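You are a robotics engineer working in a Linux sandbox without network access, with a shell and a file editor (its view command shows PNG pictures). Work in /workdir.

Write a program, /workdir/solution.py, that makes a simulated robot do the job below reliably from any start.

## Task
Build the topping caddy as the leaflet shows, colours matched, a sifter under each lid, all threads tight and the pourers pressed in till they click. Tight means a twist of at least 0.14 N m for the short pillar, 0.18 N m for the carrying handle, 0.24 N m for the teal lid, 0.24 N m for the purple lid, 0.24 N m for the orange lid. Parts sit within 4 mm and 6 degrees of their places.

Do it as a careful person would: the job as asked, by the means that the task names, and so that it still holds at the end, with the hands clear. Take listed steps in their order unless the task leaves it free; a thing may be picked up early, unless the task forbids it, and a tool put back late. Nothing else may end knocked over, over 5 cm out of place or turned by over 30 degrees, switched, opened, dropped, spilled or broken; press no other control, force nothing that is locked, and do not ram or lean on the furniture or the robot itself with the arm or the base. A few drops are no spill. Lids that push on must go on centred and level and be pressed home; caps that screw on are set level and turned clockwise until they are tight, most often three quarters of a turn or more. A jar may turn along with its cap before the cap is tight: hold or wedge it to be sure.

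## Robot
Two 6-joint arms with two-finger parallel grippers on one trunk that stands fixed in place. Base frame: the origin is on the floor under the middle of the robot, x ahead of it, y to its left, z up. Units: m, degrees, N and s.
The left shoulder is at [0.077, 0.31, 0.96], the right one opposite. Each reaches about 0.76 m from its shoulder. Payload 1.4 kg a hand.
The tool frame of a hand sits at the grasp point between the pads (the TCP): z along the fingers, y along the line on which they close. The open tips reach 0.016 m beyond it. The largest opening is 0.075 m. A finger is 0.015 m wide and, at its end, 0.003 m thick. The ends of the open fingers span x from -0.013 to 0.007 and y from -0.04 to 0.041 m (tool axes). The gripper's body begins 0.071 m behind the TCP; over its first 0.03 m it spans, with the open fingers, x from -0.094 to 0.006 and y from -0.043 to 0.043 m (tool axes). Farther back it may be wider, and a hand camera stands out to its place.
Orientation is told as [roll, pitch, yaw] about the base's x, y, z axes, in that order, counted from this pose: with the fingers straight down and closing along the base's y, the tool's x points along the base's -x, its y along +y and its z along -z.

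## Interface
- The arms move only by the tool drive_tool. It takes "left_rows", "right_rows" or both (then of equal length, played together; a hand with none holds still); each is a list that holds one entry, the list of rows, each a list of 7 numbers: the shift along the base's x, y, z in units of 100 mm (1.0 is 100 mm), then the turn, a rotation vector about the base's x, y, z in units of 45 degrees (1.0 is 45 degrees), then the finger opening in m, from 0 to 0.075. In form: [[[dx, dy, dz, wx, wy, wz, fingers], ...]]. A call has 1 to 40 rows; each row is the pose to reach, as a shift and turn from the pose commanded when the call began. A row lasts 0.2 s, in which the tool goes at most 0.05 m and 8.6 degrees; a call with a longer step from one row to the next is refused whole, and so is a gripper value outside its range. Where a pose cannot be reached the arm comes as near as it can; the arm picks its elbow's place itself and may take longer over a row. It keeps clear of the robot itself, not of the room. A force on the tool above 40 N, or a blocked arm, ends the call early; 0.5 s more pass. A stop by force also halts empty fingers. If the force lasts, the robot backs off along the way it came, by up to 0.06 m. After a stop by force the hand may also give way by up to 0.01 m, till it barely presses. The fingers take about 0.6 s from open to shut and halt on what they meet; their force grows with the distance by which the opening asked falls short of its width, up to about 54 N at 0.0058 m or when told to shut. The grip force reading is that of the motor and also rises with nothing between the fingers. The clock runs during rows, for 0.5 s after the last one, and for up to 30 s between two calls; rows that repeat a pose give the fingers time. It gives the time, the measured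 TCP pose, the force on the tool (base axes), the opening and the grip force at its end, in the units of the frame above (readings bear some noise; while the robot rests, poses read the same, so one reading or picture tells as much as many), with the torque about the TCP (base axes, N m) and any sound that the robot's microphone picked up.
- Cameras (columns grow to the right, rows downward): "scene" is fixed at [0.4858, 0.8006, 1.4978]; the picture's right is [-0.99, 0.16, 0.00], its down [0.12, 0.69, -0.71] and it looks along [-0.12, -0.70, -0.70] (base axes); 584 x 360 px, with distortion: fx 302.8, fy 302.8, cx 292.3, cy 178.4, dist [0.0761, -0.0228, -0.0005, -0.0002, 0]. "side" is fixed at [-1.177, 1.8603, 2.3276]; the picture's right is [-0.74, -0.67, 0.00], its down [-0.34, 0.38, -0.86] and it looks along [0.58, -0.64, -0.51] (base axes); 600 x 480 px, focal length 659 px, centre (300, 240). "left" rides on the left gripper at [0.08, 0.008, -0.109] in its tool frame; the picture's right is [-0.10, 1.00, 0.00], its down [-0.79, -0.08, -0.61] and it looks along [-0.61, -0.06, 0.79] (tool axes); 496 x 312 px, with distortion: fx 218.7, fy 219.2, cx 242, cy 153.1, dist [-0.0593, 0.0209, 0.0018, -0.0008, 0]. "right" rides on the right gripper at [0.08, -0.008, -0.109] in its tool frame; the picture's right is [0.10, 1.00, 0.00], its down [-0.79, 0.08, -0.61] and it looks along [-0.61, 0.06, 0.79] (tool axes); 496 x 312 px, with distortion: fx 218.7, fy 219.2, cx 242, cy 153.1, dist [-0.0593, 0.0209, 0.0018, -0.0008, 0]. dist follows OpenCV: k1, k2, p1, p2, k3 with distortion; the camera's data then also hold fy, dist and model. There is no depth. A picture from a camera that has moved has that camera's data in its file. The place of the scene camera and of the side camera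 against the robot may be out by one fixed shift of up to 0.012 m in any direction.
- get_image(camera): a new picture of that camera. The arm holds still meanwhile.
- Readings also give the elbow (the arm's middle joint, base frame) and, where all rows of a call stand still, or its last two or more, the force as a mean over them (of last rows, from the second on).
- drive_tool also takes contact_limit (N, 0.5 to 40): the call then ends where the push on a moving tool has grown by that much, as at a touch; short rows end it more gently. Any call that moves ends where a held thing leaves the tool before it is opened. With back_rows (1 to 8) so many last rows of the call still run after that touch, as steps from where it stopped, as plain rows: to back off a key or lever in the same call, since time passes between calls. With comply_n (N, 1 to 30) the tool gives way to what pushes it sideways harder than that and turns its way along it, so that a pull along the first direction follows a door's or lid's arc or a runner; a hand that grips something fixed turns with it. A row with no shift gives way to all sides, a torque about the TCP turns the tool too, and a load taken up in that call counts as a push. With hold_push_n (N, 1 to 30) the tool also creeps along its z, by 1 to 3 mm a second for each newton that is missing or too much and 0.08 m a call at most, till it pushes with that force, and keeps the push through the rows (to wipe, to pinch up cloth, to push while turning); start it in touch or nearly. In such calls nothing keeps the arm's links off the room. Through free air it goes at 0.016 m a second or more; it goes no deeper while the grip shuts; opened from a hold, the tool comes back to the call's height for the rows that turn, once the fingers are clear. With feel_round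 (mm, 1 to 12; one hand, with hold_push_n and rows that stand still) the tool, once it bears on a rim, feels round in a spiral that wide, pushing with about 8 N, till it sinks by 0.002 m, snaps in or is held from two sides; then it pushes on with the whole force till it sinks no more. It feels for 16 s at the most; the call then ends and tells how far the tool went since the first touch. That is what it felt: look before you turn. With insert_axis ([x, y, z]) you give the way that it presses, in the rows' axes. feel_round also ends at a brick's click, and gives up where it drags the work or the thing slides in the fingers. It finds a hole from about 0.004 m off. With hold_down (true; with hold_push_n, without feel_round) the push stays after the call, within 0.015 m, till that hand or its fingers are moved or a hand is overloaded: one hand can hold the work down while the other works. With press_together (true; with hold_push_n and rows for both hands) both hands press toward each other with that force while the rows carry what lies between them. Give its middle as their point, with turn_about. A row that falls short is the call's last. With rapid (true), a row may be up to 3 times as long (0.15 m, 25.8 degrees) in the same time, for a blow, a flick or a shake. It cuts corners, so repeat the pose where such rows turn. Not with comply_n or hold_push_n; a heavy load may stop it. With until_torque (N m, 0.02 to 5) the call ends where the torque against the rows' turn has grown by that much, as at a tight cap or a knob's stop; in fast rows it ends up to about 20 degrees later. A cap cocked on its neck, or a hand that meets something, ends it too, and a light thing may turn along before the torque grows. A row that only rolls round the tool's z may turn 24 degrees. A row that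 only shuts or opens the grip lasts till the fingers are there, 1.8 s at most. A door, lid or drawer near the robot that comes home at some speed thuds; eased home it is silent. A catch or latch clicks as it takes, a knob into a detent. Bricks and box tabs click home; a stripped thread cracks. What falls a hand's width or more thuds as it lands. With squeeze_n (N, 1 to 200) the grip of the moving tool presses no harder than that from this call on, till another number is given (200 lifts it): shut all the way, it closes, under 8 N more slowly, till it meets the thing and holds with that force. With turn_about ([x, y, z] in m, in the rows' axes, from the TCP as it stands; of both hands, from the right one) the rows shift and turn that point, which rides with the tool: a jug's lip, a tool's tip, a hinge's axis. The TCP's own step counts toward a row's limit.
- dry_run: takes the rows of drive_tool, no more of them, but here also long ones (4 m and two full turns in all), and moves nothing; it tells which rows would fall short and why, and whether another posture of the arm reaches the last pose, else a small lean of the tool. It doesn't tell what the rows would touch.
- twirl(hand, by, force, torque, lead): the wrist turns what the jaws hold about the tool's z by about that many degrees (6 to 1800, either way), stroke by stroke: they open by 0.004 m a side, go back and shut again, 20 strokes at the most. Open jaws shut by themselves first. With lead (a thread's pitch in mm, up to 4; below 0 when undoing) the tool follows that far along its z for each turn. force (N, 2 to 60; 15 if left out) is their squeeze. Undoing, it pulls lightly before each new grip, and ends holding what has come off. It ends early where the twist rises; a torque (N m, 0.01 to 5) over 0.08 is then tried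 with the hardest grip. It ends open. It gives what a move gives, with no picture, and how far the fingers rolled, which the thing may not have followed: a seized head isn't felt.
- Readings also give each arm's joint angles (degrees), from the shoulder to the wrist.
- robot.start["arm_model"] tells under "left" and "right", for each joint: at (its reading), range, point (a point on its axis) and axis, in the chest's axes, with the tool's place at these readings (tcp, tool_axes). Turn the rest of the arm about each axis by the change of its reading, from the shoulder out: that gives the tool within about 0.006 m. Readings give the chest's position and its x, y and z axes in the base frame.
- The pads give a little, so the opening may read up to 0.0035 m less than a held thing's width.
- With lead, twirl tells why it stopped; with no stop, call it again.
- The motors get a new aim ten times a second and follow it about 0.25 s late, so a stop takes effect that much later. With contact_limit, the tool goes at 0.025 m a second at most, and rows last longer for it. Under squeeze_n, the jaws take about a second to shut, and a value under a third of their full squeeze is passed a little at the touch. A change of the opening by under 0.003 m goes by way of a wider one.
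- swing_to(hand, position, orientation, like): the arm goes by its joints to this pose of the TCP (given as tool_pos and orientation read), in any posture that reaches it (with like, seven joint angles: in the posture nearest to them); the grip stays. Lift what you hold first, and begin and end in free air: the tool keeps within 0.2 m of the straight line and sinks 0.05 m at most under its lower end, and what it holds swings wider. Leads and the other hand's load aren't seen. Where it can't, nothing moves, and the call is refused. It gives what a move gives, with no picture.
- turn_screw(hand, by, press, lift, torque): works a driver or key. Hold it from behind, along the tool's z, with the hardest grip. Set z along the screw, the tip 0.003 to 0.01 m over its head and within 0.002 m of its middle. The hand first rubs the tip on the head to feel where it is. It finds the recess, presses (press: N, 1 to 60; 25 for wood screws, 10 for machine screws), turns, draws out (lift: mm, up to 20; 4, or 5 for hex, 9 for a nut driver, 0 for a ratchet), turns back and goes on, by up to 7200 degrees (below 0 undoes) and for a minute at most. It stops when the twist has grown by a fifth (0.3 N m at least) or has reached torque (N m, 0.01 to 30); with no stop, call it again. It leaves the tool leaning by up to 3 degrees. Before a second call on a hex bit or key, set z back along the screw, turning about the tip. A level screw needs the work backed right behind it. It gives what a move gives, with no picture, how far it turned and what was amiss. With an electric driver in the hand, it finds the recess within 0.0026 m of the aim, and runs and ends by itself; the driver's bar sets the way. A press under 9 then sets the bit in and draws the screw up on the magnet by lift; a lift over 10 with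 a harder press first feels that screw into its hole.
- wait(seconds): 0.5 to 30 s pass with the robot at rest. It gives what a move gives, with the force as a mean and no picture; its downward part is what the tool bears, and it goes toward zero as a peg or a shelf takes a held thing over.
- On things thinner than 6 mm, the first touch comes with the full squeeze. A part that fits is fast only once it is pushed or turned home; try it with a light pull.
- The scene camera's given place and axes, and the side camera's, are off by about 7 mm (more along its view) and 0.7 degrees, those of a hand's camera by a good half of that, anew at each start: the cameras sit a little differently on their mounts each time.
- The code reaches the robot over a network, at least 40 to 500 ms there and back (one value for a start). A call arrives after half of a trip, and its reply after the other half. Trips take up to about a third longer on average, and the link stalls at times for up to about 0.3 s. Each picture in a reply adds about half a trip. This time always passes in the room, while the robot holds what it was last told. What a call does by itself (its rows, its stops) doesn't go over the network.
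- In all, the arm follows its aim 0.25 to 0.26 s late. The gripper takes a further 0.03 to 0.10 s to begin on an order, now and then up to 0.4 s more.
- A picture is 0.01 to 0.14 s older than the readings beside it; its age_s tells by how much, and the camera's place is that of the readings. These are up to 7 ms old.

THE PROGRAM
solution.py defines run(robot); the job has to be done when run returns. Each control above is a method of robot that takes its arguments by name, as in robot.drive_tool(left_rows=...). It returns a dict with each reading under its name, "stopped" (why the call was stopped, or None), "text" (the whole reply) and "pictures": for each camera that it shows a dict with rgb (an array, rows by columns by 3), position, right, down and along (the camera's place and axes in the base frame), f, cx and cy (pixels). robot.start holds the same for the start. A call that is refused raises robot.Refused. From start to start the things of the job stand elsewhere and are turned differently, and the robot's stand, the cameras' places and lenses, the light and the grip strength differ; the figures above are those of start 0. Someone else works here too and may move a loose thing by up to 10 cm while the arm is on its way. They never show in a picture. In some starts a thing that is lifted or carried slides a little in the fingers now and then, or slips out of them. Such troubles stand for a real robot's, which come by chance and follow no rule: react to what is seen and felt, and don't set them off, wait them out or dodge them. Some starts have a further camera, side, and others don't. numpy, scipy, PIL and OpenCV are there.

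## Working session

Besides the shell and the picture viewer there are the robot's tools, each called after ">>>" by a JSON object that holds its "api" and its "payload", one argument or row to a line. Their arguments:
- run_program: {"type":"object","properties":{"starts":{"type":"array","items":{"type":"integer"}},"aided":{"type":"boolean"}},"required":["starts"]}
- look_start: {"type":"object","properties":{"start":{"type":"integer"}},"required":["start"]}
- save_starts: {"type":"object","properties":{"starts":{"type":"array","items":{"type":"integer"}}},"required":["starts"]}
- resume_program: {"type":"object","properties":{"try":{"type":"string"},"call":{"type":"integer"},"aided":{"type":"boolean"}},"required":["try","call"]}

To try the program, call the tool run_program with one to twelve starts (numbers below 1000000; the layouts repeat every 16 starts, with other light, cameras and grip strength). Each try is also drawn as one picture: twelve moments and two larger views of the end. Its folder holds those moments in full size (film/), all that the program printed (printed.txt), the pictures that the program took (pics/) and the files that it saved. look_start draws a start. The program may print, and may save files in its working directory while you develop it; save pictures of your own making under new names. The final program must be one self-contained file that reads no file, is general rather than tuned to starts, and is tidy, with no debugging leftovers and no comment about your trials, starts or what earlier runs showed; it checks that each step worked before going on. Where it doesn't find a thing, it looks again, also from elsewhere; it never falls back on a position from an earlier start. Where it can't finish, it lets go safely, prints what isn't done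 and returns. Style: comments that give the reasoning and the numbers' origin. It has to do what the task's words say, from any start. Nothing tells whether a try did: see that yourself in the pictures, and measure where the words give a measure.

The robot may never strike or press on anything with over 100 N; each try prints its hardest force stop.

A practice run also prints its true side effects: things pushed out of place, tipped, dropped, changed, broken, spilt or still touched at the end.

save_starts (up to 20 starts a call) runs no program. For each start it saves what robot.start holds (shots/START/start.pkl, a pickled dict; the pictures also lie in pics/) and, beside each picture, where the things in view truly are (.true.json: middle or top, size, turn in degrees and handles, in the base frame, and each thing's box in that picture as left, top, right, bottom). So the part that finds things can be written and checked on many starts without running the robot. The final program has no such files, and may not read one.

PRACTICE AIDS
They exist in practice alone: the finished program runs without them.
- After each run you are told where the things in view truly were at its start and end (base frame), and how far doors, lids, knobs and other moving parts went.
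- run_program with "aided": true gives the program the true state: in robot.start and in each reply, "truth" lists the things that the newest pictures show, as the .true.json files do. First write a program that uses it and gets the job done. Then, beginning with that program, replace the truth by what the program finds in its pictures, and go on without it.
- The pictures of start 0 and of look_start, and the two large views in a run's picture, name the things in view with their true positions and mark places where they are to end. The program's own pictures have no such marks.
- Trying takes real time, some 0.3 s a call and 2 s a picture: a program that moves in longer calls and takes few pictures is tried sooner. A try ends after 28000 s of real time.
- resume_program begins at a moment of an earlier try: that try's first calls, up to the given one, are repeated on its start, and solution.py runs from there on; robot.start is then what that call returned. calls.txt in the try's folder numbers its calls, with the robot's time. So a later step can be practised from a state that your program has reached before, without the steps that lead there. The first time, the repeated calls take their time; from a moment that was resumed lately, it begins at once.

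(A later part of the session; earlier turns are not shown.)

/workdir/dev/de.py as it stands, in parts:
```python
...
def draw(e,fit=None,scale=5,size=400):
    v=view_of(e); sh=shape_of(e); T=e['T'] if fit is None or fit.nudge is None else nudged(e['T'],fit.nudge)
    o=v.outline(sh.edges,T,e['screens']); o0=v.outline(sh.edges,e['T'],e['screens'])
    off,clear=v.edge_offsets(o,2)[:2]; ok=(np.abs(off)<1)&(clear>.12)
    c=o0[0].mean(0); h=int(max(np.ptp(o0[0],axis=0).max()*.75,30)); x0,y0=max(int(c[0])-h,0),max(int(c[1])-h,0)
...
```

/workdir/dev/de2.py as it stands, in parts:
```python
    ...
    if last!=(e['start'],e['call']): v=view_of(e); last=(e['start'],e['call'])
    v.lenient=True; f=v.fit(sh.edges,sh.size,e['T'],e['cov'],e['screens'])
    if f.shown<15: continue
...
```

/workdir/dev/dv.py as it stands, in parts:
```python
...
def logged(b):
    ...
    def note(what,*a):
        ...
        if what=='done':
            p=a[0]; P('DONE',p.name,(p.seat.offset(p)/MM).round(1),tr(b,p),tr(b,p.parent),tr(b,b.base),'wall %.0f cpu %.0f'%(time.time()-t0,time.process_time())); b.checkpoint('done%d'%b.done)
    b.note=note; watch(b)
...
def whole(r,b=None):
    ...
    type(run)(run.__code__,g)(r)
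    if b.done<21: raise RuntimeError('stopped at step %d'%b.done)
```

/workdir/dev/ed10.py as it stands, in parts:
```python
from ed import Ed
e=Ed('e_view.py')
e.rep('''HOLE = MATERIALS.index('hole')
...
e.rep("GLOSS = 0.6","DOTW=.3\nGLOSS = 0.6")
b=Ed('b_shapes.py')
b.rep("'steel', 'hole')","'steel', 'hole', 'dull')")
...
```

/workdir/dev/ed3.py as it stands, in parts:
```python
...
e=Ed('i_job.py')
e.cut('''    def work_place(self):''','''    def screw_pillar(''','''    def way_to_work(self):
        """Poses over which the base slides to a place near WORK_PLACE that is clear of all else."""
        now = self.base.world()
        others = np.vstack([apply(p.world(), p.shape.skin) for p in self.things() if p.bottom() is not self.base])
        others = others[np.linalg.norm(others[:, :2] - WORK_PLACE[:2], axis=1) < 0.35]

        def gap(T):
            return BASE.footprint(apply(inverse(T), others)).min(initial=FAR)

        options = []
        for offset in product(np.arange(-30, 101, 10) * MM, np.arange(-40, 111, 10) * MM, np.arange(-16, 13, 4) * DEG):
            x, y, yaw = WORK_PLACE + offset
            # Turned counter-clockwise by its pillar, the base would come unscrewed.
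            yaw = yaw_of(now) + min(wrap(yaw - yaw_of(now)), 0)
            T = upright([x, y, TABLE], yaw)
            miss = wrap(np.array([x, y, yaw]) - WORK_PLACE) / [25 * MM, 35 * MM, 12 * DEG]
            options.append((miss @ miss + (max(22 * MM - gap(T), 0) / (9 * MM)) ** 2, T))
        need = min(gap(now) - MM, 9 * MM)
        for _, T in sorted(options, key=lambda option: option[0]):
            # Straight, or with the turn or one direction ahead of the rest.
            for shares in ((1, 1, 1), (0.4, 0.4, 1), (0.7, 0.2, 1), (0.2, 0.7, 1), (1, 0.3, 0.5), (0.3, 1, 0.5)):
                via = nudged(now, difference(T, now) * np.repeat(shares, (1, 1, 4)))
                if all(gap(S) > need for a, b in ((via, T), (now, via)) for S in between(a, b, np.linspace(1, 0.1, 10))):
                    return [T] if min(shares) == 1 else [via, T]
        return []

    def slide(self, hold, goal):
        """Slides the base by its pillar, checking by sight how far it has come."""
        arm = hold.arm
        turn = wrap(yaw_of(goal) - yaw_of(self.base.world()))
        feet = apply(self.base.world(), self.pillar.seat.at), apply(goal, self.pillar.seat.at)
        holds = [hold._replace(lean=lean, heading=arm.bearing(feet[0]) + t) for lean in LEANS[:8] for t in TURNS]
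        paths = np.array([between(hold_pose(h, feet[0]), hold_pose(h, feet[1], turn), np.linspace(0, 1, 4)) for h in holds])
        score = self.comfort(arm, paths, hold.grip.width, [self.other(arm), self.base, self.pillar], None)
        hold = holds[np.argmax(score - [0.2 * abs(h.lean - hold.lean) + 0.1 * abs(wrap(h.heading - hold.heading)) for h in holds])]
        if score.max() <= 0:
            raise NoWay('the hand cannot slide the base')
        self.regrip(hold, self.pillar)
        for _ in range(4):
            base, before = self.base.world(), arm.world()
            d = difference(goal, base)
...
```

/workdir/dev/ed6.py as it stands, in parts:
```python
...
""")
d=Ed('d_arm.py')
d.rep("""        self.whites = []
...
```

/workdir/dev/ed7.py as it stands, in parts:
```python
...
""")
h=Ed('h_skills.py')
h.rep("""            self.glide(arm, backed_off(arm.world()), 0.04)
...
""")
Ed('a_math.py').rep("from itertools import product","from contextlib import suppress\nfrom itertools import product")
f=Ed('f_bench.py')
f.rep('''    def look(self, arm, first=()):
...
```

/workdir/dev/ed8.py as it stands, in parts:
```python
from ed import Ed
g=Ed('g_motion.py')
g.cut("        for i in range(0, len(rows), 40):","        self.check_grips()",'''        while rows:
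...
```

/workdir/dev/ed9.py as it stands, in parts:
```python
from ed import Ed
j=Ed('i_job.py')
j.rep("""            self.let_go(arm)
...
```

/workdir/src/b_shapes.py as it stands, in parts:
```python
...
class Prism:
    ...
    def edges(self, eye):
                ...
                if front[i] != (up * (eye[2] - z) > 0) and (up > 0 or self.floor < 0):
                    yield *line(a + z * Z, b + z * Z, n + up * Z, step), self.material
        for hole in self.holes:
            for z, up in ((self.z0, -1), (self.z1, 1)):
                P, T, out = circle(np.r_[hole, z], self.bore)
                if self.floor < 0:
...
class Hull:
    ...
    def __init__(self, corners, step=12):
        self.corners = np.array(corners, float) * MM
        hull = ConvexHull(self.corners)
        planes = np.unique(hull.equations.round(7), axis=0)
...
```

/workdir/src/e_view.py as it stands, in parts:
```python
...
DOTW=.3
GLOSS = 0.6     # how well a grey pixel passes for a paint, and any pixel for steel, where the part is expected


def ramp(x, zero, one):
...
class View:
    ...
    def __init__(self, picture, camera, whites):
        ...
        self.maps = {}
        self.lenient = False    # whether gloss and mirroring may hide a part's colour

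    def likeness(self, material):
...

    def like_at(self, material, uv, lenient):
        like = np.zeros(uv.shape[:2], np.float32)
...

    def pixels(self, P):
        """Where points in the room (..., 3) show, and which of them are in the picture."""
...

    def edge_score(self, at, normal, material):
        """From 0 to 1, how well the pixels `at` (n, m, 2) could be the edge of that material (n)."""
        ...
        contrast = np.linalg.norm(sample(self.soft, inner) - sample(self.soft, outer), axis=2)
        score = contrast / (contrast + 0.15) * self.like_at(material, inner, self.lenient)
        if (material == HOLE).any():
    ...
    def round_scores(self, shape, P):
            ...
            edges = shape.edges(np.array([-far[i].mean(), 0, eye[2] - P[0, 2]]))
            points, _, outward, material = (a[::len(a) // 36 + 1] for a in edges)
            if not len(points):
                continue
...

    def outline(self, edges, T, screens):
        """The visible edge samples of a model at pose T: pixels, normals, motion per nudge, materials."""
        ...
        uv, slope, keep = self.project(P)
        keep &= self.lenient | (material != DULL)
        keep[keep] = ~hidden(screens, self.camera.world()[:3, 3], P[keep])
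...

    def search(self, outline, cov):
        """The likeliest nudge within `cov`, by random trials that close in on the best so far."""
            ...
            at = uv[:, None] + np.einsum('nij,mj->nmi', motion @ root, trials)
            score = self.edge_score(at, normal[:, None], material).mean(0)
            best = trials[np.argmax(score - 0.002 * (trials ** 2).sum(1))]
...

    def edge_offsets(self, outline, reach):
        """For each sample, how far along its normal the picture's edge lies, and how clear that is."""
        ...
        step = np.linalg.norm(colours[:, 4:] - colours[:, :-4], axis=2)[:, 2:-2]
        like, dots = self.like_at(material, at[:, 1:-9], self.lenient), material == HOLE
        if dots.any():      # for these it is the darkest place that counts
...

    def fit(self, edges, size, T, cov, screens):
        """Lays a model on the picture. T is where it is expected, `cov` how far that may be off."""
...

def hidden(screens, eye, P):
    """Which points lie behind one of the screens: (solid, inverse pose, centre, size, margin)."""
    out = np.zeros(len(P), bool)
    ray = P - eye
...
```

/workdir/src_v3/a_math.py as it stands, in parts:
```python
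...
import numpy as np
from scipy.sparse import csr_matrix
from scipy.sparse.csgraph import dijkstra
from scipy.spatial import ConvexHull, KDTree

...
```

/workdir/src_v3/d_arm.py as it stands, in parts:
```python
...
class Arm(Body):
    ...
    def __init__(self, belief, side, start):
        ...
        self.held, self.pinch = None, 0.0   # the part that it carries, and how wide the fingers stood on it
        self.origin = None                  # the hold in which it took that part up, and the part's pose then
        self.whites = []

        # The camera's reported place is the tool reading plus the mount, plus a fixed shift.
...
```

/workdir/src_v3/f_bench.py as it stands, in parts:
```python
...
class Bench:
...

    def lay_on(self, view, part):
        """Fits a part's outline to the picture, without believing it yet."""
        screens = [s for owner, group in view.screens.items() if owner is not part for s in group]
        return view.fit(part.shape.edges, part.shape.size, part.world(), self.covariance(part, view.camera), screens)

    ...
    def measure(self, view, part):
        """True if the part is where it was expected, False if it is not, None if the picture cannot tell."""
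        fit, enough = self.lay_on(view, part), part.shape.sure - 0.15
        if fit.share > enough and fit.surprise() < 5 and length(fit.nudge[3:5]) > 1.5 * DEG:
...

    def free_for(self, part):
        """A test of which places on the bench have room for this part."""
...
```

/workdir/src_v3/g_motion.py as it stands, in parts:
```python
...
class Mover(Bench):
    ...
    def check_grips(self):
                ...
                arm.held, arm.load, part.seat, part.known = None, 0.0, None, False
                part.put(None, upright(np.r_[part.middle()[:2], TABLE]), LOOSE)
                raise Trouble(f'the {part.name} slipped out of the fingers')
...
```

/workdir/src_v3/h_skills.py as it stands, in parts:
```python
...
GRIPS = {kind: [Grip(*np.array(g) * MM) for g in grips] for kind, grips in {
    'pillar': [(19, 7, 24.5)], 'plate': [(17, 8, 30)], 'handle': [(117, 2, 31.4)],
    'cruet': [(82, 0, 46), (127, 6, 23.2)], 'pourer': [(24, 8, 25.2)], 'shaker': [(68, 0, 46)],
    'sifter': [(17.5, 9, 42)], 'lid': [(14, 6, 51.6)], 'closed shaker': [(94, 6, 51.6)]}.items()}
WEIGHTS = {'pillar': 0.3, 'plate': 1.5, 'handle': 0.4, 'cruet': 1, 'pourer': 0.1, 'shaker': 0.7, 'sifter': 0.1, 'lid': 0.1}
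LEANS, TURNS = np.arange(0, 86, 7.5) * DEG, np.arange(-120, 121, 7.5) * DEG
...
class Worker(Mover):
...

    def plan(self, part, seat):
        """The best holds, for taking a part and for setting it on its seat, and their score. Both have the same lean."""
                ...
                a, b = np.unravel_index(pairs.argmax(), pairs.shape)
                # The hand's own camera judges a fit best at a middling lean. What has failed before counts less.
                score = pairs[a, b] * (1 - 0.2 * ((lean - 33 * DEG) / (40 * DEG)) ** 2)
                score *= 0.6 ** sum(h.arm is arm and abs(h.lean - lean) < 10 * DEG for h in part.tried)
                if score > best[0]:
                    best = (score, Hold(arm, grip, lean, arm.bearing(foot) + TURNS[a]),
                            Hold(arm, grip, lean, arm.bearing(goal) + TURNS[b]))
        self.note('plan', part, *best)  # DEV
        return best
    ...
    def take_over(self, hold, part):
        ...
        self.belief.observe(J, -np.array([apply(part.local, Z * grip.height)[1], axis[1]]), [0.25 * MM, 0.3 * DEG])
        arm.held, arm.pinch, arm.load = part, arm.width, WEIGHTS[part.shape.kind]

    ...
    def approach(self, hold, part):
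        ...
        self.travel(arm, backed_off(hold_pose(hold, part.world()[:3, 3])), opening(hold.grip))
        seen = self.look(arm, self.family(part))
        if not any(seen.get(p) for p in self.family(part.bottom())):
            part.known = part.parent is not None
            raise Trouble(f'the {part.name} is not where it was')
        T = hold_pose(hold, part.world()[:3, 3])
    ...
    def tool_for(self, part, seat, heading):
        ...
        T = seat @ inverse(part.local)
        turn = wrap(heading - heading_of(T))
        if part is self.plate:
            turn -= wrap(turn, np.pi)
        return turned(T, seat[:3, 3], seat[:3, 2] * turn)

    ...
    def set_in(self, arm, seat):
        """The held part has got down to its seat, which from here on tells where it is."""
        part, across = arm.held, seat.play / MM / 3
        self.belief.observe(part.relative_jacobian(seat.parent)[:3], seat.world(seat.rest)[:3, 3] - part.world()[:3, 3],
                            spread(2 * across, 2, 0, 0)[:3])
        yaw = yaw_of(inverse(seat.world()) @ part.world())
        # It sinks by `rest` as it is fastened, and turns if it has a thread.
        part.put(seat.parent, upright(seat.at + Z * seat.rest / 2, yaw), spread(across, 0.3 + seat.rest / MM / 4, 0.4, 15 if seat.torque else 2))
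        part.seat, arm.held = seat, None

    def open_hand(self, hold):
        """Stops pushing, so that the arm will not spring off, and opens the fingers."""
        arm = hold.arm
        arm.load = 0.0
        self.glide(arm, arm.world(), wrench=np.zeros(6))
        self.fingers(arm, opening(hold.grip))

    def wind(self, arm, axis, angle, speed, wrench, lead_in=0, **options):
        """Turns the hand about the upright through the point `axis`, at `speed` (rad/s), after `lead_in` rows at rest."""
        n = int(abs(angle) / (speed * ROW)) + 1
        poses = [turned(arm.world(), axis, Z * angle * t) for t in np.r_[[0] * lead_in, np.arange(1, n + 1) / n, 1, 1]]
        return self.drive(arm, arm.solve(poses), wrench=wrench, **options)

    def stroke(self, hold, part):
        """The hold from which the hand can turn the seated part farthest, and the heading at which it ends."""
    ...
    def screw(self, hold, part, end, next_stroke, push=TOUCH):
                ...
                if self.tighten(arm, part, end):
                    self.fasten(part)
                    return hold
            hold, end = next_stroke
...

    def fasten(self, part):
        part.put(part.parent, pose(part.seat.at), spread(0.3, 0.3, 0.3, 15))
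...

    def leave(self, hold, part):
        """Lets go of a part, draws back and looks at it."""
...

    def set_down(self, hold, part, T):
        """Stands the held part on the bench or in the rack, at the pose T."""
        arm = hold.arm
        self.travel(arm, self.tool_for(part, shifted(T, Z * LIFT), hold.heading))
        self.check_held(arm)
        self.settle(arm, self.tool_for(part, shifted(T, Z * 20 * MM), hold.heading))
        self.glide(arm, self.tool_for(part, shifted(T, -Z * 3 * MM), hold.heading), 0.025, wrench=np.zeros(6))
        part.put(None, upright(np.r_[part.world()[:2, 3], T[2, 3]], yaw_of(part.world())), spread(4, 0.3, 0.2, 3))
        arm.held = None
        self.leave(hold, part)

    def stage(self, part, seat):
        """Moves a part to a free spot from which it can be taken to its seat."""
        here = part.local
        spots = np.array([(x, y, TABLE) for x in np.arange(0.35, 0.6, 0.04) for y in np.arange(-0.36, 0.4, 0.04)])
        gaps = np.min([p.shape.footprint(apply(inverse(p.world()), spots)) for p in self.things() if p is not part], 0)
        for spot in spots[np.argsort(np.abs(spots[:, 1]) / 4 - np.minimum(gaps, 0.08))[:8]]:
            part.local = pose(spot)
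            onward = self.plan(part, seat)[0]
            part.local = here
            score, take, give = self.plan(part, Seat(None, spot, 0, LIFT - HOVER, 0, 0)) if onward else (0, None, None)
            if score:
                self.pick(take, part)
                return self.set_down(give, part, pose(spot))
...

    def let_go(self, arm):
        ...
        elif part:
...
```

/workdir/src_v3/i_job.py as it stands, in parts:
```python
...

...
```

```bash
cd /workdir/dev; cat > ed11.py <<'E'
from ed import Ed
e=Ed('e_view.py')
e.rep('''DOTW=.3
GLOSS = 0.6     # how well a grey pixel passes for a paint, and any pixel for steel, where the part is expected
''','''# Paint turns grey where it shines, and steel mirrors anything. Where a part is well expected, such
# pixels count this much; in a search they would let too much pass.
GLOSS = 0.6
''')
e.rep('''        self.lenient = False    # whether gloss and mirroring may hide a part's colour
''','')
e.cut('    def like_at(','    def pixels','''    def like_at(self, material, uv, gloss=0.0):
        like = np.zeros(uv.shape[:2], np.float32)
        for m in np.unique(material):
            name, at = MATERIALS[m], uv[material == m]
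            shiny = ramp(sample(self.hsv[1], at), 0.5, 0.3) if name in OILS + SPICES else name in ('steel', 'dull')
            like[material == m] = np.maximum(sample(self.likeness(name), at), gloss * shiny)
        return like

''')
e.rep("def edge_score(self, at, normal, material):","def edge_score(self, at, normal, material, gloss=0.0):")
e.rep("self.like_at(material, inner, self.lenient)","self.like_at(material, inner, gloss)")
e.rep("self.like_at(material, at[:, 1:-9], self.lenient)","self.like_at(material, at[:, 1:-9], gloss)")
e.rep("def edge_offsets(self, outline, reach):","def edge_offsets(self, outline, reach, gloss=0.0):")
e.rep("def outline(self, edges, T, screens):","def outline(self, edges, T, screens, gloss=0.0):")
e.rep("keep &= self.lenient | (material != DULL)","keep &= (material != DULL) | (gloss > 0)")
e.rep("def search(self, outline, cov):","def search(self, outline, cov, gloss):")
e.rep("self.edge_score(at, normal[:, None], material).mean(0)","self.edge_score(at, normal[:, None], material, gloss).mean(0)")
e.rep('''            points, _, outward, material = (a[::len(a) // 36 + 1] for a in edges)
''','''            keep = np.flatnonzero(edges[3] != DULL)
            points, _, outward, material = (a[keep[::len(keep) // 36 + 1]] for a in edges)
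''')
e.cut('    def fit(self, edges','\n\ndef hidden','''    def fit(self, edges, size, T, cov, screens, gloss=0.0):
        """Lays a model on the picture. T is where it is expected, `cov` how far that may be off."""
        cov = cov + self.bias(T, size)
        outline = self.outline(edges, T, screens, gloss)
        if len(outline[0]) < 10:
            return Fit()
        across = np.einsum('ni,nij->nj', outline[1], outline[2])
        wide = np.sqrt(((across @ cov) * across).sum(1).mean()) > 1.2       # pixels
        starts = [self.search(outline, cov, gloss)] if wide else []
        if gloss or not wide:
            starts.append(np.zeros(6))
        fits = [self.refine(edges, T, cov, screens, gloss, start) for start in starts]
        return max(fits, key=lambda fit: fit.share - min(0.015 * fit.surprise() ** 2, 0.12) if fit.shown else -1)

    def refine(self, edges, T, cov, screens, gloss, start):
        """Draws the model, nudged by `start`, to the nearest edges in the picture."""
        d = np.r_[start, 0]     # the nudge, and a swelling of the whole outline in pixels
        prior = np.linalg.inv(np.pad(cov, (0, 1)) + np.diag([0] * 6 + [0.15 ** 2]))
        for reach in (4, 2.5, 2):
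            uv, normal, motion, material = outline = self.outline(edges, nudged(T, d), screens, gloss)
            if len(uv) < 10:
                return Fit()
            offset, clear = self.edge_offsets(outline, reach, gloss)
            dots = (material == HOLE) & ((material == HOLE).sum() >= 16)
            # A sifter's dots are sure, while its outline comes and goes. An edge is good to 0.3 pixels.
            trust = np.where(dots == dots.any(), clear, 0.3 * clear) / 0.3 ** 2
            A = np.c_[np.einsum('ni,nij->nj', normal, motion), np.ones(len(uv))]
            target = offset + A[:, :6] @ d[:6]
            for scale in (reach / 2, reach / 3, reach / 4, reach / 4):
                weight = trust / (1 + ((target - A @ d) / scale) ** 2) ** 2
                information = prior + (A.T * weight) @ A
                d = np.linalg.solve(information, (A.T * weight) @ target)
        matched = (np.abs(target - A @ d) < 1) & (clear > 0.12)
        tinted = matched & (dots | (self.like_at(material, (uv - 4 * normal)[:, None])[:, 0] > 0.3))
        if dots.any() and (not gloss or matched[dots].mean() > matched.mean()):
            matched, tinted = matched[dots], tinted[dots]
        return Fit(d[:6], cov, np.linalg.inv(information)[:6, :6], int(matched.sum()), len(matched), tinted.mean())
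''')
f=Ed('f_bench.py')
f.rep("def lay_on(self, view, part):","def lay_on(self, view, part, gloss):")
f.rep("self.covariance(part, view.camera), screens)","self.covariance(part, view.camera), screens, gloss)")
f.cut('        fit, enough = self.lay_on','    def free_for','''        # Until a second sighting has confirmed it, a part has to show its true colours.
        gloss, enough = (GLOSS, 0.66) if part.bottom().sightings > 1 else (0.0, part.shape.sure - 0.15)

        def agrees():
            return fit.share > enough and fit.tint > 0.15 and fit.surprise() < 5

        fit = self.lay_on(view, part, gloss)
        if agrees() and length(fit.nudge[3:5]) > 1.5 * DEG:
            # The filter is linear: after a large step it must start again from where it has got to.
            self.believe(view, part, Fit(fit.nudge, fit.before, fit.before))
            fit = self.lay_on(view, part, gloss)
        self.note('measure', view, part, fit)  # DEV
        if fit.shown < 15:
            return None
        if agrees():
            self.believe(view, part, fit)
            return True
        return None if enough - 0.1 < fit.share < enough and fit.surprise() < 5 else False

''')
E
PYTHONPATH=. python3 ed11.py
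sed -i 's/v.lenient=True; //; s/e\[.screens.\])/e["screens"],GLOSS)/g' de2.py; sed -i "s/o=v.outline(sh.edges,T,e\['screens'\])/o=v.outline(sh.edges,T,e['screens'],GLOSS)/; s/v.edge_offsets(o,2)/v.edge_offsets(o,2,GLOSS)/; s/e\['cov'\],e\['screens'\])/e['cov'],e['screens'],GLOSS)/" de.py
python3 de2.py pillar,sifter,pourer | cut -c1-200 & python3 de2.py lid,shaker > /tmp/o2; wait; cat /tmp/o2; python3 - <<'E'
import pickle,numpy as np
R=pickle.load(open('/workdir/v/R_pillar.pkl','rb'))+pickle.load(open('/workdir/v/R_lid.pkl','rb'))
from collections import Counter
n=Counter(r[3] for r in R); ok=Counter(r[3] for r in R if r[4]>.66 and r[5]>.15 and r[6]<5); fp=Counter(r[3] for r in R if r[8]>.66 and r[9]>.15)
print([(k,n[k],ok[k],fp[k]) for k in sorted(n)])
E
```

```text
pillar free         28 share [0.69 0.74 0.81 0.85] old [0.72 0.75 0.79 0.85] tint [0.69 0.74 0.85] s [1.5 3.5 4.8] old [1.7 3.2 4.6] false [0.5  0.76 0.95] [0.5  0.76 0.95]
pillar own          30 share [0.65 0.72 0.78 0.85] old [0.35 0.4  0.47 0.57] tint [0.48 0.49 0.57] s [1.4 2.3 3.6] old [2.5 5.6 6.6] false [0.71 0.88 0.9 ] [0.6  0.88 0.9 ]
pillar seated       51 share [0.67 0.71 0.77 0.86] old [0.29 0.33 0.44 0.55] tint [0.22 0.28 0.52] s [1.2 1.8 3. ] old [2.  4.2 4.8] false [0.59 0.65 0.7 ] [0.39 0.46 0.64]
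pillar watch         6 share [0.83 0.85 0.89 0.94] old [0.65 0.69 0.8  0.94] tint [0.83 0.85 0.94] s [1.3 2.2 2.4] old [1.4 2.2 2.4] false [0.42 0.43 0.43] [0.39 0.4  0.4 ]
pourer free        117 share [0.75 0.82 0.91 0.96] old [0.74 0.83 0.87 0.92] tint [0.7  0.75 0.89] s [0.7 1.5 2.2] old [0.7 1.7 2.2] false [0.5  0.63 0.94] [0.32 0.58 0.79]
pourer own          17 share [0.69 0.86 0.9  0.92] old [0.41 0.48 0.51 0.6 ] tint [0.36 0.38 0.61] s [1.6 2.3 2.7] old [2.1 3.1 3.3] false [0.53 0.58 0.59] [0.21 0.34 0.4 ]
pourer seated       84 share [0.74 0.79 0.86 0.92] old [0.75 0.78 0.83 0.9 ] tint [0.71 0.75 0.9 ] s [1.2 1.8 2.3] old [1.1 1.8 2.1] false [0.62 0.75 0.82] [0.4  0.67 0.75]
sifter free         86 share [0.6  0.76 0.87 1.  ] old [0.   0.23 0.68 0.92] tint [0.46 0.57 1.  ] s [1.1 2.4 3.7] old [1.4 3.4 4.8] false [0.55 0.68 0.78] [0.48 0.55 0.69]
sifter own          20 share [1. 1. 1. 1.] old [1. 1. 1. 1.] tint [1. 1. 1.] s [0.4 0.9 1.1] old [0.5 0.9 1.1] false [0.5 0.5 0.5] [0.5 0.5 0.5]
sifter seated       72 share [0.65 0.85 0.95 1.  ] old [0.4  0.69 0.86 1.  ] tint [0.59 0.76 1.  ] s [0.8 1.3 2. ] old [0.9 2.  3. ] false [0.57 0.82 0.87] [0.54 0.77 0.87]
sifter watch        16 share [0.75 0.77 0.82 0.88] old [0.61 0.64 0.77 0.83] tint [0.38 0.4  0.45] s [0.9 1.4 2.5] old [1.1 4.5 5.3] false [0.55 0.59 0.6 ] [0.37 0.37 0.38]
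lid free           143 share [0.79 0.91 0.95 0.98] old [0.19 0.4  0.59 0.92] tint [0.17 0.38 0.93] s [0.9 1.6 2.5] old [0.8 1.4 2.1] false [0.53 0.74 0.81] [0.23 0.41 0.77]
lid own             36 share [0.83 0.88 0.91 0.93] old [0.25 0.48 0.56 0.7 ] tint [0.49 0.52 0.62] s [1.2 2.4 3.1] old [1.6 4.  5.2] false [0.58 0.6  0.61] [0.23 0.43 0.43]
lid seated          42 share [0.82 0.84 0.87 0.93] old [0.62 0.68 0.77 0.88] tint [0.6  0.66 0.88] s [1.4 2.9 3.8] old [1.3 2.6 3.4] false [0.39 0.51 0.52] [0.2  0.31 0.36]
lid watch           34 share [0.79 0.81 0.87 0.9 ] old [0.42 0.61 0.68 0.79] tint [0.44 0.49 0.73] s [1.2 2.4 2.7] old [1.2 2.5 2.8] false [0.62 0.86 0.92] [0.19 0.75 0.83]
shaker free         62 share [0.81 0.84 0.89 0.92] old [0.71 0.76 0.82 0.89] tint [0.65 0.78 0.88] s [1.  1.6 2.4] old [1.  1.8 2.5] false [0.55 0.79 1.  ] [0.35 0.55 0.58]
shaker own          46 share [0.66 0.7  0.76 0.84] old [0.6  0.68 0.72 0.78] tint [0.61 0.67 0.78] s [1.8 2.8 3.8] old [2.  2.9 3.9] false [0.35 0.41 0.42] [0.15 0.3  0.38]
shaker seated      110 share [0.47 0.65 0.77 0.84] old [0.28 0.33 0.48 0.67] tint [0.14 0.22 0.72] s [1.2 2.  2.8] old [1.3 2.2 3.2] false [0.48 0.58 0.74] [0.28 0.42 0.53]
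shaker watch        40 share [0.76 0.82 0.88 0.95] old [0.27 0.32 0.47 0.57] tint [0.32 0.34 0.5 ] s [1.6 3.  5. ] old [1.9 4.  6.3] false [0.5  0.61 0.67] [0.32 0.5  0.5 ]
[(('lid', 'free'), 143, 138, 5), (('lid', 'own'), 36, 36, 0), (('lid', 'seated'), 42, 42, 0), (('lid', 'watch'), 34, 34, 2), (('pillar', 'free'), 28, 26, 1), (('pillar', 'own'), 30, 28, 6), (('pillar', 'seated'), 51, 50, 1), (('pillar', 'watch'), 6, 6, 0), (('pourer', 'free'), 117, 117, 2), (('pourer', 'own'), 17, 16, 0), (('pourer', 'seated'), 84, 83, 5), (('shaker', 'free'), 62, 61, 1), (('shaker', 'own'), 46, 44, 0), (('shaker', 'seated'), 110, 97, 1), (('shaker', 'watch'), 40, 39, 1), (('sifter', 'free'), 86, 82, 2), (('sifter', 'own'), 20, 20, 0), (('sifter', 'seated'), 72, 68, 6), (('sifter', 'watch'), 16, 16, 0)]
```

```bash
cd /workdir/dev; cat > ed12.py <<'E'
from ed import Ed
b=Ed('b_shapes.py')
b.rep('''                    yield *line(a + z * Z, b + z * Z, n + up * Z, step), self.material
''','''                    yield *line(a + z * Z, b + z * Z, n + up * Z, step), self.material
                elif front[i] and up > 0 and self.material == 'steel':      # its faces mirror different things
                    yield *line(a + z * Z, b + z * Z, n + up * Z, step), 'dull'
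''')
f=Ed('f_bench.py')
f.rep("if part.bottom().sightings > 1 else","if part.sightings > 1 else")
d=Ed('d_arm.py')
d.rep('''        self.origin = None                  # the hold in which it took that part up, and the part's pose then
''','''        self.origin = None                  # the hold in which it took that part up, and the part's pose then
        self.in_hand = None                 # the part's pose in the hand as it was taken
''')
g=Ed('g_motion.py')
g.rep("part.put(None, upright(np.r_[part.middle()[:2], TABLE]), LOOSE)","part.put(None, upright(np.r_[part.middle()[:2], TABLE], yaw_of(part.world())), LOOSE)")
h=Ed('h_skills.py')
h.rep("    'pillar': [(19, 7, 24.5)], 'plate'","    'base': [(43.3, 7, 24.5)], 'pillar': [(19, 7, 24.5)], 'plate'")
h.rep("WEIGHTS = {'pillar'","WEIGHTS = {'base': 5, 'pillar'")
h.rep("arm.held, arm.pinch, arm.load = part, arm.width, WEIGHTS[part.shape.kind]","arm.held, arm.in_hand, arm.pinch, arm.load = part, part.local, arm.width, WEIGHTS[part.shape.kind]")
h.rep('''        seen = self.look(arm, self.family(part))
        if not any(seen.get(p) for p in self.family(part.bottom())):
            part.known = part.parent is not None
''','''        for doubt in (0, 6):
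            self.belief.loosen(part.bottom().slot, spread(doubt, 0, 0, doubt))
            seen = self.look(arm, self.family(part))
            if any(seen.get(p) for p in self.family(part.bottom())):
                break
        else:
            part.known = part.parent is not None
''')
h.cut("        part, across = arm.held, seat.play / MM / 3","    def wind(",'''        part, across = arm.held, seat.play / MM / 3
        self.belief.observe(part.relative_jacobian(seat.parent)[:3], seat.world(seat.rest)[:3, 3] - part.world()[:3, 3],
                            spread(2 * across, 2, 0, 0)[:3])
        self.take_as_seated(part, seat, across)
        arm.held = None

    def take_as_seated(self, part, seat, across):
        """Puts a part on its seat in the belief. It sinks by `rest` as it is fastened, and turns if it has a thread."""
        yaw = yaw_of(inverse(seat.world()) @ part.world())
        part.put(seat.parent, upright(seat.at + Z * seat.rest / 2, yaw), spread(across, 0.3 + seat.rest / MM / 4, 0.4, 15 if seat.torque else 2))
        part.seat = seat

    def relax(self, arm):
        """Stops pushing and bearing, so that the arm will not spring off when the fingers open."""
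        arm.load = 0.0
        self.glide(arm, arm.world(), wrench=np.zeros(6))

    def open_hand(self, hold):
        self.relax(hold.arm)
        self.fingers(hold.arm, opening(hold.grip))

''')
h.rep("                    self.fasten(part)\n","                    self.fasten(arm, part)\n")
h.cut("    def fasten(","    def leave(",'''    def fasten(self, arm, part):
        """The part is home now, with the pillar's flats square to the pads."""
        part.put(part.parent, upright(part.seat.at, heading_of(arm.world()) - yaw_of(part.parent.world())), spread(0.3, 0.3, 0.3, 4))
        part.fast = True

''')
h.cut("    def set_down(",None,'''    def set_down(self, hold, part, T):
        """Stands the held part on the bench or in the rack, at the pose T, and keeps hold of it."""
        arm = hold.arm
        self.travel(arm, self.tool_for(part, shifted(T, Z * LIFT), hold.heading))
        self.check_held(arm)
        self.settle(arm, self.tool_for(part, shifted(T, Z * 20 * MM), hold.heading))
        self.glide(arm, self.tool_for(part, shifted(T, -Z * 3 * MM), hold.heading), 0.025, wrench=np.zeros(6))
        self.belief.observe(part.jacobian()[2:3], T[2:3, 3] - part.world()[2, 3], [2 * MM])
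        part.hand_over(None, spread(1, 0, 0, 1))
        self.belief.replace(part.slot, np.eye(len(self.belief.cov))[part.slot] * np.c_[[1, 1, 0, 0, 0, 1]], spread(0, 0.3, 0.2, 0))
        part.local, arm.held = upright(np.r_[part.world()[:2, 3], T[2, 3]], yaw_of(part.world())), None

    def free_spots(self, part):
        """Places on the bench with room round them, the best first."""
        spots = np.array([(x, y, TABLE) for x in np.arange(0.35, 0.6, 0.04) for y in np.arange(-0.36, 0.4, 0.04)])
        gaps = np.min([p.shape.footprint(apply(inverse(p.world()), spots)) for p in self.things() if p.bottom() is not part], 0)
        order = np.argsort(np.abs(spots[:, 1]) / 4 - np.minimum(gaps, 0.08))
        return spots[order[gaps[order] > part.shape.radius + 10 * MM]]

    def stage(self, part, seat):
        """Moves a part to a free spot from which it can be taken to its seat."""
        here = part.local
        for spot in self.free_spots(part)[:12]:
            part.local = pose(spot)
            onward = self.plan(part, seat)[0]
            part.local = here
            score, take, give = self.plan(part, Seat(None, spot, 0, LIFT - HOVER, 0, 0)) if onward else (0, None, None)
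            if score:
                self.pick(take, part)
                self.set_down(give, part, pose(spot))
                return self.leave(give, part)
        raise Trouble(f'neither arm can take the {part.name} to its place')

    def put_back(self, arm):
        """Returns the held part to where it came from or, failing that, to any free spot."""
        part, (hold, T) = arm.held, arm.origin
        if arm.room(arm.solve(self.tool_for(part, T, hold.heading))) < 0:       # then the picture of it has misled
            part.put(arm, arm.in_hand, spread(2, 2, 3, 3))
        if part.seat:
            return self.insert(hold, part, part.seat)
        for place in [T] + [upright(spot) for spot in self.free_spots(part)]:
            with suppress(NoWay):
                return self.set_down(hold if place is T else hold._replace(heading=arm.bearing(place[:3, 3])), part, place)
        raise Trouble(f'there is nowhere to put the {part.name} down')

    def let_go(self, arm):
        """Frees a hand, whatever it was doing."""
        if arm.held:
            self.put_back(arm)
        if self.clearance(arm, arm.posture()[None])[0] < MARGIN:
            self.relax(arm)
            if arm.aim < arm.width - MM:
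                self.fingers(arm, min(arm.width + PLAY, OPEN))
            with suppress(NoWay):
                self.glide(arm, backed_off(arm.world()), 0.04)
''')
h.rep('''        turn = wrap(heading - heading_of(T))
        if part is self.plate:
            turn -= wrap(turn, np.pi)
''','''        turn = wrap(heading - heading_of(T))
        if part in (self.base, self.plate):     # these have to face the way that is asked
            turn -= wrap(turn, part.shape.symmetry)
''')
j=Ed('i_job.py')
j.rep('''# Where the base is drawn to (x, y, turn).''','''# Where the base is moved to (x, y, turn).''')
j.rep('''SLIDE = 3.0             # N that it takes to slide the base while the hand bears half of its 5 N weight
''','')
j.rep("TRIES = 5 ","TRIES = 6 ")
j.rep('''        yield Step(self.pillar, on(self.base, (0, 0, 24.3), 4, 10, 1.2, 0.14), self.screw_pillar)
''','''        yield Step(self.pillar, on(self.base, (0, 0, 24.3), 4, 10, 1.2, 0.14), self.screw_in)
        yield Step(self.base, None, self.move_base)
''')
j.rep("self.screw_handle)","self.screw_in)")
j.cut("    def base_gaps(","    def press(",'''    def work_place(self):
        """The pose for the base that is nearest to WORK_PLACE and clear of all else, or its present one if that will do."""
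        others = np.vstack([apply(p.world(), p.shape.skin) for p in self.things() if p.bottom() is not self.base])
        others = np.unique(np.round(others[:, :2] / (4 * MM)), axis=0) * 4 * MM @ [1, 1j]
        now = np.r_[self.base.world()[:2, 3], WORK_PLACE[2] + wrap(yaw_of(self.base.world()) - WORK_PLACE[2])]
        places = np.array([now, *(WORK_PLACE + np.array(list(product(range(-3, 9), range(-4, 11), range(-5, 10)))) * [10 * MM, 10 * MM, 4 * DEG])])
        gaps = []
        for x, y, turn in places:
            local = (others - complex(x, y)) * np.exp(-1j * turn)
            gaps.append(np.hypot(*np.maximum(np.abs([local.real, local.imag]) - BOARD[0, :, None] * MM, 0)).min())
        cost = (((places - WORK_PLACE) / [25 * MM, 35 * MM, 12 * DEG]) ** 2).sum(1) + (np.maximum(22 * MM - np.array(gaps), 0) / (9 * MM)) ** 2
        cost[1:] += np.where(np.array(gaps[1:]) > 8 * MM, 0.7, np.inf)
        x, y, turn = places[np.argmin(cost)]
        return upright((x, y, TABLE), turn)

    def move_base(self):
        """The tight pillar serves as a knob by which to carry the base to the work place. Dragged, the base would unscrew."""
        base, pillar, goal = self.base, self.pillar, self.work_place()
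        turn = wrap(yaw_of(goal) - yaw_of(base.world()))
        if length(goal[:2, 3] - base.world()[:2, 3]) < MM and abs(turn) < DEG:
            return
        best = 0, None
        for arm in self.arms:
            # The pads have to meet flats, and the hand needs room at the end to try the twist again.
            holds = [Hold(arm, GRIPS['base'][0], lean, yaw_of(pillar.world()) + k * 60 * DEG) for lean in LEANS[2:7] for k in range(6)]
            ends = [[hold_pose(h, base.world()[:3, 3]), hold_pose(h, goal[:3, 3], turn), hold_pose(h, goal[:3, 3], turn - 20 * DEG)] for h in holds]
            paths = np.array([[S for T in poses for S in (T, backed_off(T))] for poses in ends])
            for hold, score in zip(holds, self.comfort(arm, paths, opening(holds[0].grip), [base, pillar, self.other(arm)], None)):
                best = max(best, (self.merit(hold, base, score - 0.05 * abs(wrap(hold.heading - arm.bearing(goal[:3, 3])))), hold), key=lambda b: b[0])
        self.note('plan', base, best[0], best[1], best[1] and best[1]._replace(heading=best[1].heading + turn))  # DEV
        hold = best[1]
        if not hold:
            raise Trouble('neither arm can move the base')
        self.pick(hold, base)
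        self.set_down(hold._replace(heading=hold.heading + turn), base, goal)
        self.relax(hold.arm)
        # Were the pillar off its stop, the handle would turn it on, and the plate with it.
        pillar.fast = self.tighten(hold.arm, pillar, heading_of(hold.arm.world()) - 20 * DEG)
        self.belief.loosen(base.slot, spread(1, 0, 0, 4))
        self.leave(hold, base)
        if not pillar.fast:
            raise Undone('the pillar came loose')

    def screw_in(self, hold, part):
        self.feel(hold, part)
        hold = self.screw(hold, part, self.first_stroke(hold, part), self.stroke(hold, part))
        # At the stop the base may turn along, and the plate may be dragged round a little.
        self.belief.loosen(self.base.slot, spread(1, 0, 0, 6 if part is self.pillar else 2))
        self.belief.loosen(self.plate.slot, spread(0.3, 0, 0, 2))
        return hold

''')
j.rep("self.fasten(pourer)","self.fasten(arm, pourer)")
j.rep('''        part, seat = step.part, step.seat()
''','''        if not step.seat:
            return step.finish()
        part, seat = step.part, step.seat()
''')
j.cut("    def recover(","    def build(",'''    def seek_on_seat(self, part, seat):
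        """A part that slipped may have fallen onto its seat."""
        below = part.local
        self.take_as_seated(part, seat, 1.5)
        part.known, part.sightings = True, 1
        for turn in (0, 40 * DEG):
            seen = self.glance(self.nearer_arm(part.middle()), part.middle(), 0.2 + part.shape.size / 2, turn, ignore=self.family(part))
            if any(seen.get(p) for p in self.family(part)):
                part.sightings = 2
                return
        part.put(None, below, LOOSE)
        part.known, part.seat = False, None

    def recover(self, step):
        """Frees the hands, makes sure of the caddy and of the part at hand, and finds whatever is lost."""
        self.free_hands()
        base, part = self.base, step.part
        for doubt, turn in ((3, 0), (8, 30 * DEG), (20, -30 * DEG)):
            self.belief.loosen(base.slot, spread(doubt, 0, 0, 2 + doubt / 3))
            seen = self.glance(self.nearer_arm(base.middle()), base.middle(), 0.33, turn, ignore=self.family(base))
            if seen.get(base) or seen.get(self.plate) and self.plate.seat:
                break
        else:
            base.known = False
        if step.seat and base.known and not part.known:
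            self.seek_on_seat(part, step.seat())
        elif part.known and part.bottom() is not base:
            self.belief.loosen(part.slot, spread(4, 0, 0, 4))
            part.sightings = 1
        self.survey()

''')
j.rep("self.recover()","self.recover(step)")
h.rep('''                # The hand's own camera judges a fit best at a middling lean. What has failed before counts less.
                score = pairs[a, b] * (1 - 0.2 * ((lean - 33 * DEG) / (40 * DEG)) ** 2)
                score *= 0.6 ** sum(h.arm is arm and abs(h.lean - lean) < 10 * DEG for h in part.tried)
                if score > best[0]:
                    best = (score, Hold(arm, grip, lean, arm.bearing(foot) + TURNS[a]),
                            Hold(arm, grip, lean, arm.bearing(goal) + TURNS[b]))
''','''                hold = Hold(arm, grip, lean, arm.bearing(foot) + TURNS[a])
                score = self.merit(hold, part, pairs[a, b])
                if score > best[0]:
                    best = score, hold, hold._replace(heading=arm.bearing(goal) + TURNS[b])
''')
h.rep('''    def plan(self, part, seat):''','''    def merit(self, hold, part, comfort):
        """The hand's own camera judges a fit best at a middling lean. What has failed before counts less."""
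        failures = sum(h.arm is hold.arm and abs(h.lean - hold.lean) < 10 * DEG for h in part.tried)
        return comfort * (1 - 0.2 * ((hold.lean - 33 * DEG) / (40 * DEG)) ** 2) * 0.6 ** failures

    def plan(self, part, seat):''')
a=Ed('a_math.py')
a.rep("from scipy.sparse import csr_matrix\n","").rep("ConvexHull, KDTree","ConvexHull")
E
PYTHONPATH=. python3 ed12.py; sed -i 's/b.done<21/b.done<22/' dv.py; sed -i "s/P('DONE',p.name,(p.seat.offset(p)\/MM).round(1)/P('DONE',p.name,p.seat and (p.seat.offset(p)\/MM).round(1)/; s/tr(b,p),tr(b,p.parent),tr(b,b.base),'wall/tr(b,p),p.parent and tr(b,p.parent),tr(b,b.base),'wall/" dv.py; cat mock.py virt.py; python3 de2.py pillar
```

```text
# logic test without the simulator: an ideal robot and eyes that always agree
from virt import *
import random,traceback
class Refused(Exception): pass
class Mock(Job):
    calls=0; turnt=0; pfail=0
    def call(self,control,**k):
        self.calls+=1; side=[s for s in('left','right') if s+'_rows' in k][0]; arm=getattr(self,side); rows=np.array(k[side+'_rows'][0])
        assert len(rows)<=40 and 0<=rows[:,6].min() and rows[:,6].max()<=.075
        d=np.diff(rows[:,:6],axis=0,prepend=np.zeros((1,6))); assert np.linalg.norm(d[:,:3],axis=1).max()<.5 and np.linalg.norm(d[:,3:],axis=1).max()*45<8.6
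        stop=None
        if 'until_torque' in k:
            self.turnt+=1
            if self.turnt%3==0: stop='torque'; rows=rows[:2]
        T=nudged(arm.command,rows[-1,:6]*np.repeat([.1,45*DEG],3)); q=arm.ideal_solve(T)
        if (q<arm.limits[:,0]).any() or (q>arm.limits[:,1]).any(): print('LIMIT',side,(q/DEG).round())
        arm.note(T); arm.width=max(rows[-1,6],getattr(arm,'on',0) if rows[-1,6]==0 else 0)
        self.snaps+=1
        return {'stopped':stop,'text':'',side+'_ft_torque':[0,0,.6]}
    def grasp(self,hold,part):
        hold.arm.on=hold.grip.width
        if random.random()<self.pfail/(2 if part.shape.kind=='shaker' else 10): hold.arm.on=0
        super().grasp(hold,part)
    def look(self,arm,chief=()):
        self.calls+=1; self.belief.cov*=.5; self.belief.cov+=1e-12*np.eye(len(self.belief.cov))
        for p in self.missing(): p.known=True; p.sightings=2
        v=random.random()>self.pfail
        return {p:v for p in self.parts}
    def lower(self,*a): return super().lower(*a) and random.random()>self.pfail*3
    def route(self,arm,goal,ignore,margin):
        w=super().route(arm,goal,ignore,margin)
        if not w and margin<MARGIN: print('NOWAY',arm.side,self.clearance(arm,np.array([arm.posture(),goal])),arm.world()[:3,3],[f.name for f in traceback.extract_stack()[-7:-1]])
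        return w
    def note(self,what,*a):
        if what=='done': print(self.done,a[0].name,self.calls,end='; ',flush=True)
for n in map(int,sys.argv[2:]):
    random.seed(n); b=setup(n); b.__class__=Mock; b.pfail=float(sys.argv[1]); b.robot.Refused=Refused; b.belief.cov*=0.01
    t=time.time()
    try: whole(None,b)
    except Exception: traceback.print_exc()
    print('%.0fs'%(time.time()-t))
# virtual execution of the plan on the true layouts
from lib import *
import sys,time
def setup(n):
    s0=pickle.load(open('/workdir/shots/0/start.pkl','rb')); r=Fake(); r.start=s0; b=Job(r); truth=truth_of(n); sift=[t for t in truth if t['name']=='sifter insert']
    f=glob.glob(f'/workdir/runs/028_start{n+16}/ck_survey.pkl') or glob.glob('/workdir/runs/009_start0/ck_survey.pkl'); old=pickle.load(open(f[0],'rb'))
    off=np.array([t for t in truth if t['name']=='carrying handle'][0]['centre'])-old.handle.world()[:3,3]
    for p,o in zip(b.parts,old.parts):
        c=[t for t in truth if t['name']==TN.get(p.name,p.name)]
        t=c[0] if c else (sift.pop() if 'sifter' in p.name and sift else None)
        if t is None: t=dict(centre=o.world()[:3,3]+off if o.world()[1,3]<0 else [.4,-.33],yaw=0)
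        p.local=upright([*t['centre'][:2],p.foot],t['yaw']*DEG)
        p.known=True; p.sightings=3
    b.place_rack(); return b
if __name__=='__main__':
  for n in map(int,sys.argv[1:]):
    b=setup(n); t0=time.time(); out=[]; print(n,end=' ')
    for part,seat,fin,way in b.steps():
        seat=seat(); s,take,give=b.plan(part,seat)
        o='%s%s %.1f'%(part.name[0] if ' ' in part.name else '',part.shape.kind[:3],s)+(' %s%d'%(take.arm.side[0].upper(),take.lean/DEG) if s else ' XXX')
        part.parent,part.local,part.seat=seat.parent,pose(seat.at),seat
        if part is b.pillar:
            W=b.way_to_work(); T=W[-1]; b.base.local=T
        if part.shape.kind=='lid': b.parts=[p for p in b.parts if p is part or p.parent is not part.parent]
        if way and s:
            try:
                M=[]; b.note=lambda w,*a: w=='meeting' and M.append(' M%.1f %s %d %d'%(a[0],(a[1].foot*100).round().astype(int),a[1].heading/DEG,a[1].facing/DEG))
                b.meeting(give,part); o+=M[0]
            except Trouble as x: o+=str(x)
            s=.1
        if s<.6 or part.shape.kind=='sifter': out.append(o)
    print(' | '.join(out),'%.0fs'%(time.time()-t0),flush=True)
pillar free         28 share [0.61 0.69 0.74 0.84] old [0.72 0.75 0.79 0.85] tint [0.53 0.59 0.71] s [1.5 3.7 4.5] old [1.7 3.2 4.6] false [0.47 0.55 0.57] [0.37 0.43 0.48]
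pillar own          30 share [0.63 0.65 0.71 0.82] old [0.35 0.4  0.47 0.57] tint [0.37 0.39 0.48] s [1.2 2.4 3.7] old [2.5 5.6 6.6] false [0.64 0.74 0.77] [0.46 0.47 0.48]
pillar seated       51 share [0.66 0.73 0.82 0.86] old [0.29 0.33 0.44 0.55] tint [0.18 0.26 0.5 ] s [1.4 2.1 2.7] old [2.  4.2 4.8] false [0.65 0.69 0.86] [0.38 0.49 0.54]
pillar watch         7 share [0.78 0.84 0.92 0.94] old [0.63 0.64 0.71 0.93] tint [0.62 0.68 0.94] s [1.  2.3 2.4] old [1.  2.2 2.4] false [0.51 0.53 0.53] [0.3  0.34 0.35]
```

```bash
cd /workdir/dev; python3 - <<'E'
from ed import Ed
Ed('b_shapes.py').rep('''                elif front[i] and up > 0 and self.material == 'steel':      # its faces mirror different things
                    yield *line(a + z * Z, b + z * Z, n + up * Z, step), 'dull'
''','')
E
cat > mb.py <<'E'
from virt import *
class Stop(Exception): pass
for n in map(int,sys.argv[1:]):
    b=setup(n); seat=next(b.steps()).seat(); p=b.pillar; out=[]
    def note(w,*a):
        if w=='plan': out.append('%.2f%s%d'%(a[1],a[2].arm.side[0],a[2].lean/DEG) if a[2] else 'XXX'); raise Stop
    b.note=note
    for y in (0,15,30,45):
        p.parent,p.local,p.seat=b.base,upright(seat.at,y*DEG),seat
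        try: b.move_base()
        except Stop: pass
    g=b.work_place(); print(n,b.base.world()[:2,3],'%.0f'%(yaw_of(b.base.world())/DEG),g[:2,3],'%.0f'%(yaw_of(g)/DEG),out)
E
python3 mb.py 0 1 2 3 4 5 6 7 8 9 10 11 12 13 14 15 & python3 mock.py 0.05 2 | cut -c1-900; wait
```

```text
0 [0.478 0.062] -89 [ 0.42 -0.01] -99 ['0.99r29', '0.99r29', '0.98l29', '1.00l29']
1 [0.513 0.073] -94 [ 0.42 -0.02] -103 ['0.99l29', '1.00r29', '0.98r29', '0.99l29']
2 [0.498 0.074] -106 [0.43 0.02] -103 ['0.99l29', '0.99l29', '1.00r29', '0.98r29']
3 [0.544 0.056] -96 [0.42 0.01] -99 ['1.00l29', '1.00r37', '0.99r37', '0.99l29']
4 [0.478 0.076] -89 [ 0.42 -0.03] -103 ['0.99r29', '0.99r29', '0.98r29', '1.00l29']
5 [0.552 0.108] -94 [0.42 0.01] -99 ['0.99l29', '0.98r45', '0.98l29', '0.99l29']
6 [0.509 0.08 ] -94 [ 0.42 -0.01] -99 ['0.99l29', '1.00r29', '0.98r29', '0.99l29']
7 [0.544 0.068] -107 [0.43 0.01] -103 ['0.99l29', '0.99l29', '0.99r37', '0.98r37']
8 [0.494 0.07 ] -110 [ 0.42 -0.03] -103 ['0.99l29', '0.99l29', '1.00r29', '0.98r29']
9 [0.543 0.012] -87 [ 0.43 -0.04] -107 ['1.00r29', '0.99r29', '0.99l29', '1.00l29']
10 [0.534 0.025] -102 [ 0.43 -0.03] -103 ['1.00l29', '1.00r29', '0.99r29', '0.99l29']
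11 [0.506 0.072] -99 [ 0.42 -0.02] -103 ['1.00l29', '1.00r29', '0.99r29', '0.99l29']
12 [0.476 0.074] -79 [0.44 0.04] -103 ['1.00r29', '0.99r29', '0.99l29', '1.00l29']
13 [0.522 0.073] -84 [ 0.42 -0.01] -99 ['1.00r29', '0.99r29', '0.99l29', '1.00l29']
14 [0.484 0.078] -80 [ 0.42 -0.01] -99 ['1.00r29', '0.98r29', '0.99l29', '0.99l29']
15 [0.52  0.058] -84 [ 0.42 -0.01] -99 ['1.00r29', '0.99r29', '0.99l29', '1.00l29']
1 pillar 34; 2 base 52; 3 plate 74; 4 handle 112; 5 red cruet 138; 6 green cruet 156; 7 yellow cruet 176; 8 red pourer 195; 9 green pourer 214; 10 yellow pourer 233; 11 purple shaker 254; 12 orange shaker 275; 13 teal shaker 293; 14 sifter 1 310; 15 sifter 2 330; 16 sifter 3 348; 17 purple lid 403; the fingers closed to 0 mm on the purple shaker; trying again
18 purple shaker 477; 19 orange lid 521; 20 orange shaker 569; 21 teal lid 613; 22 teal shaker 657; the caddy is built
34s
```

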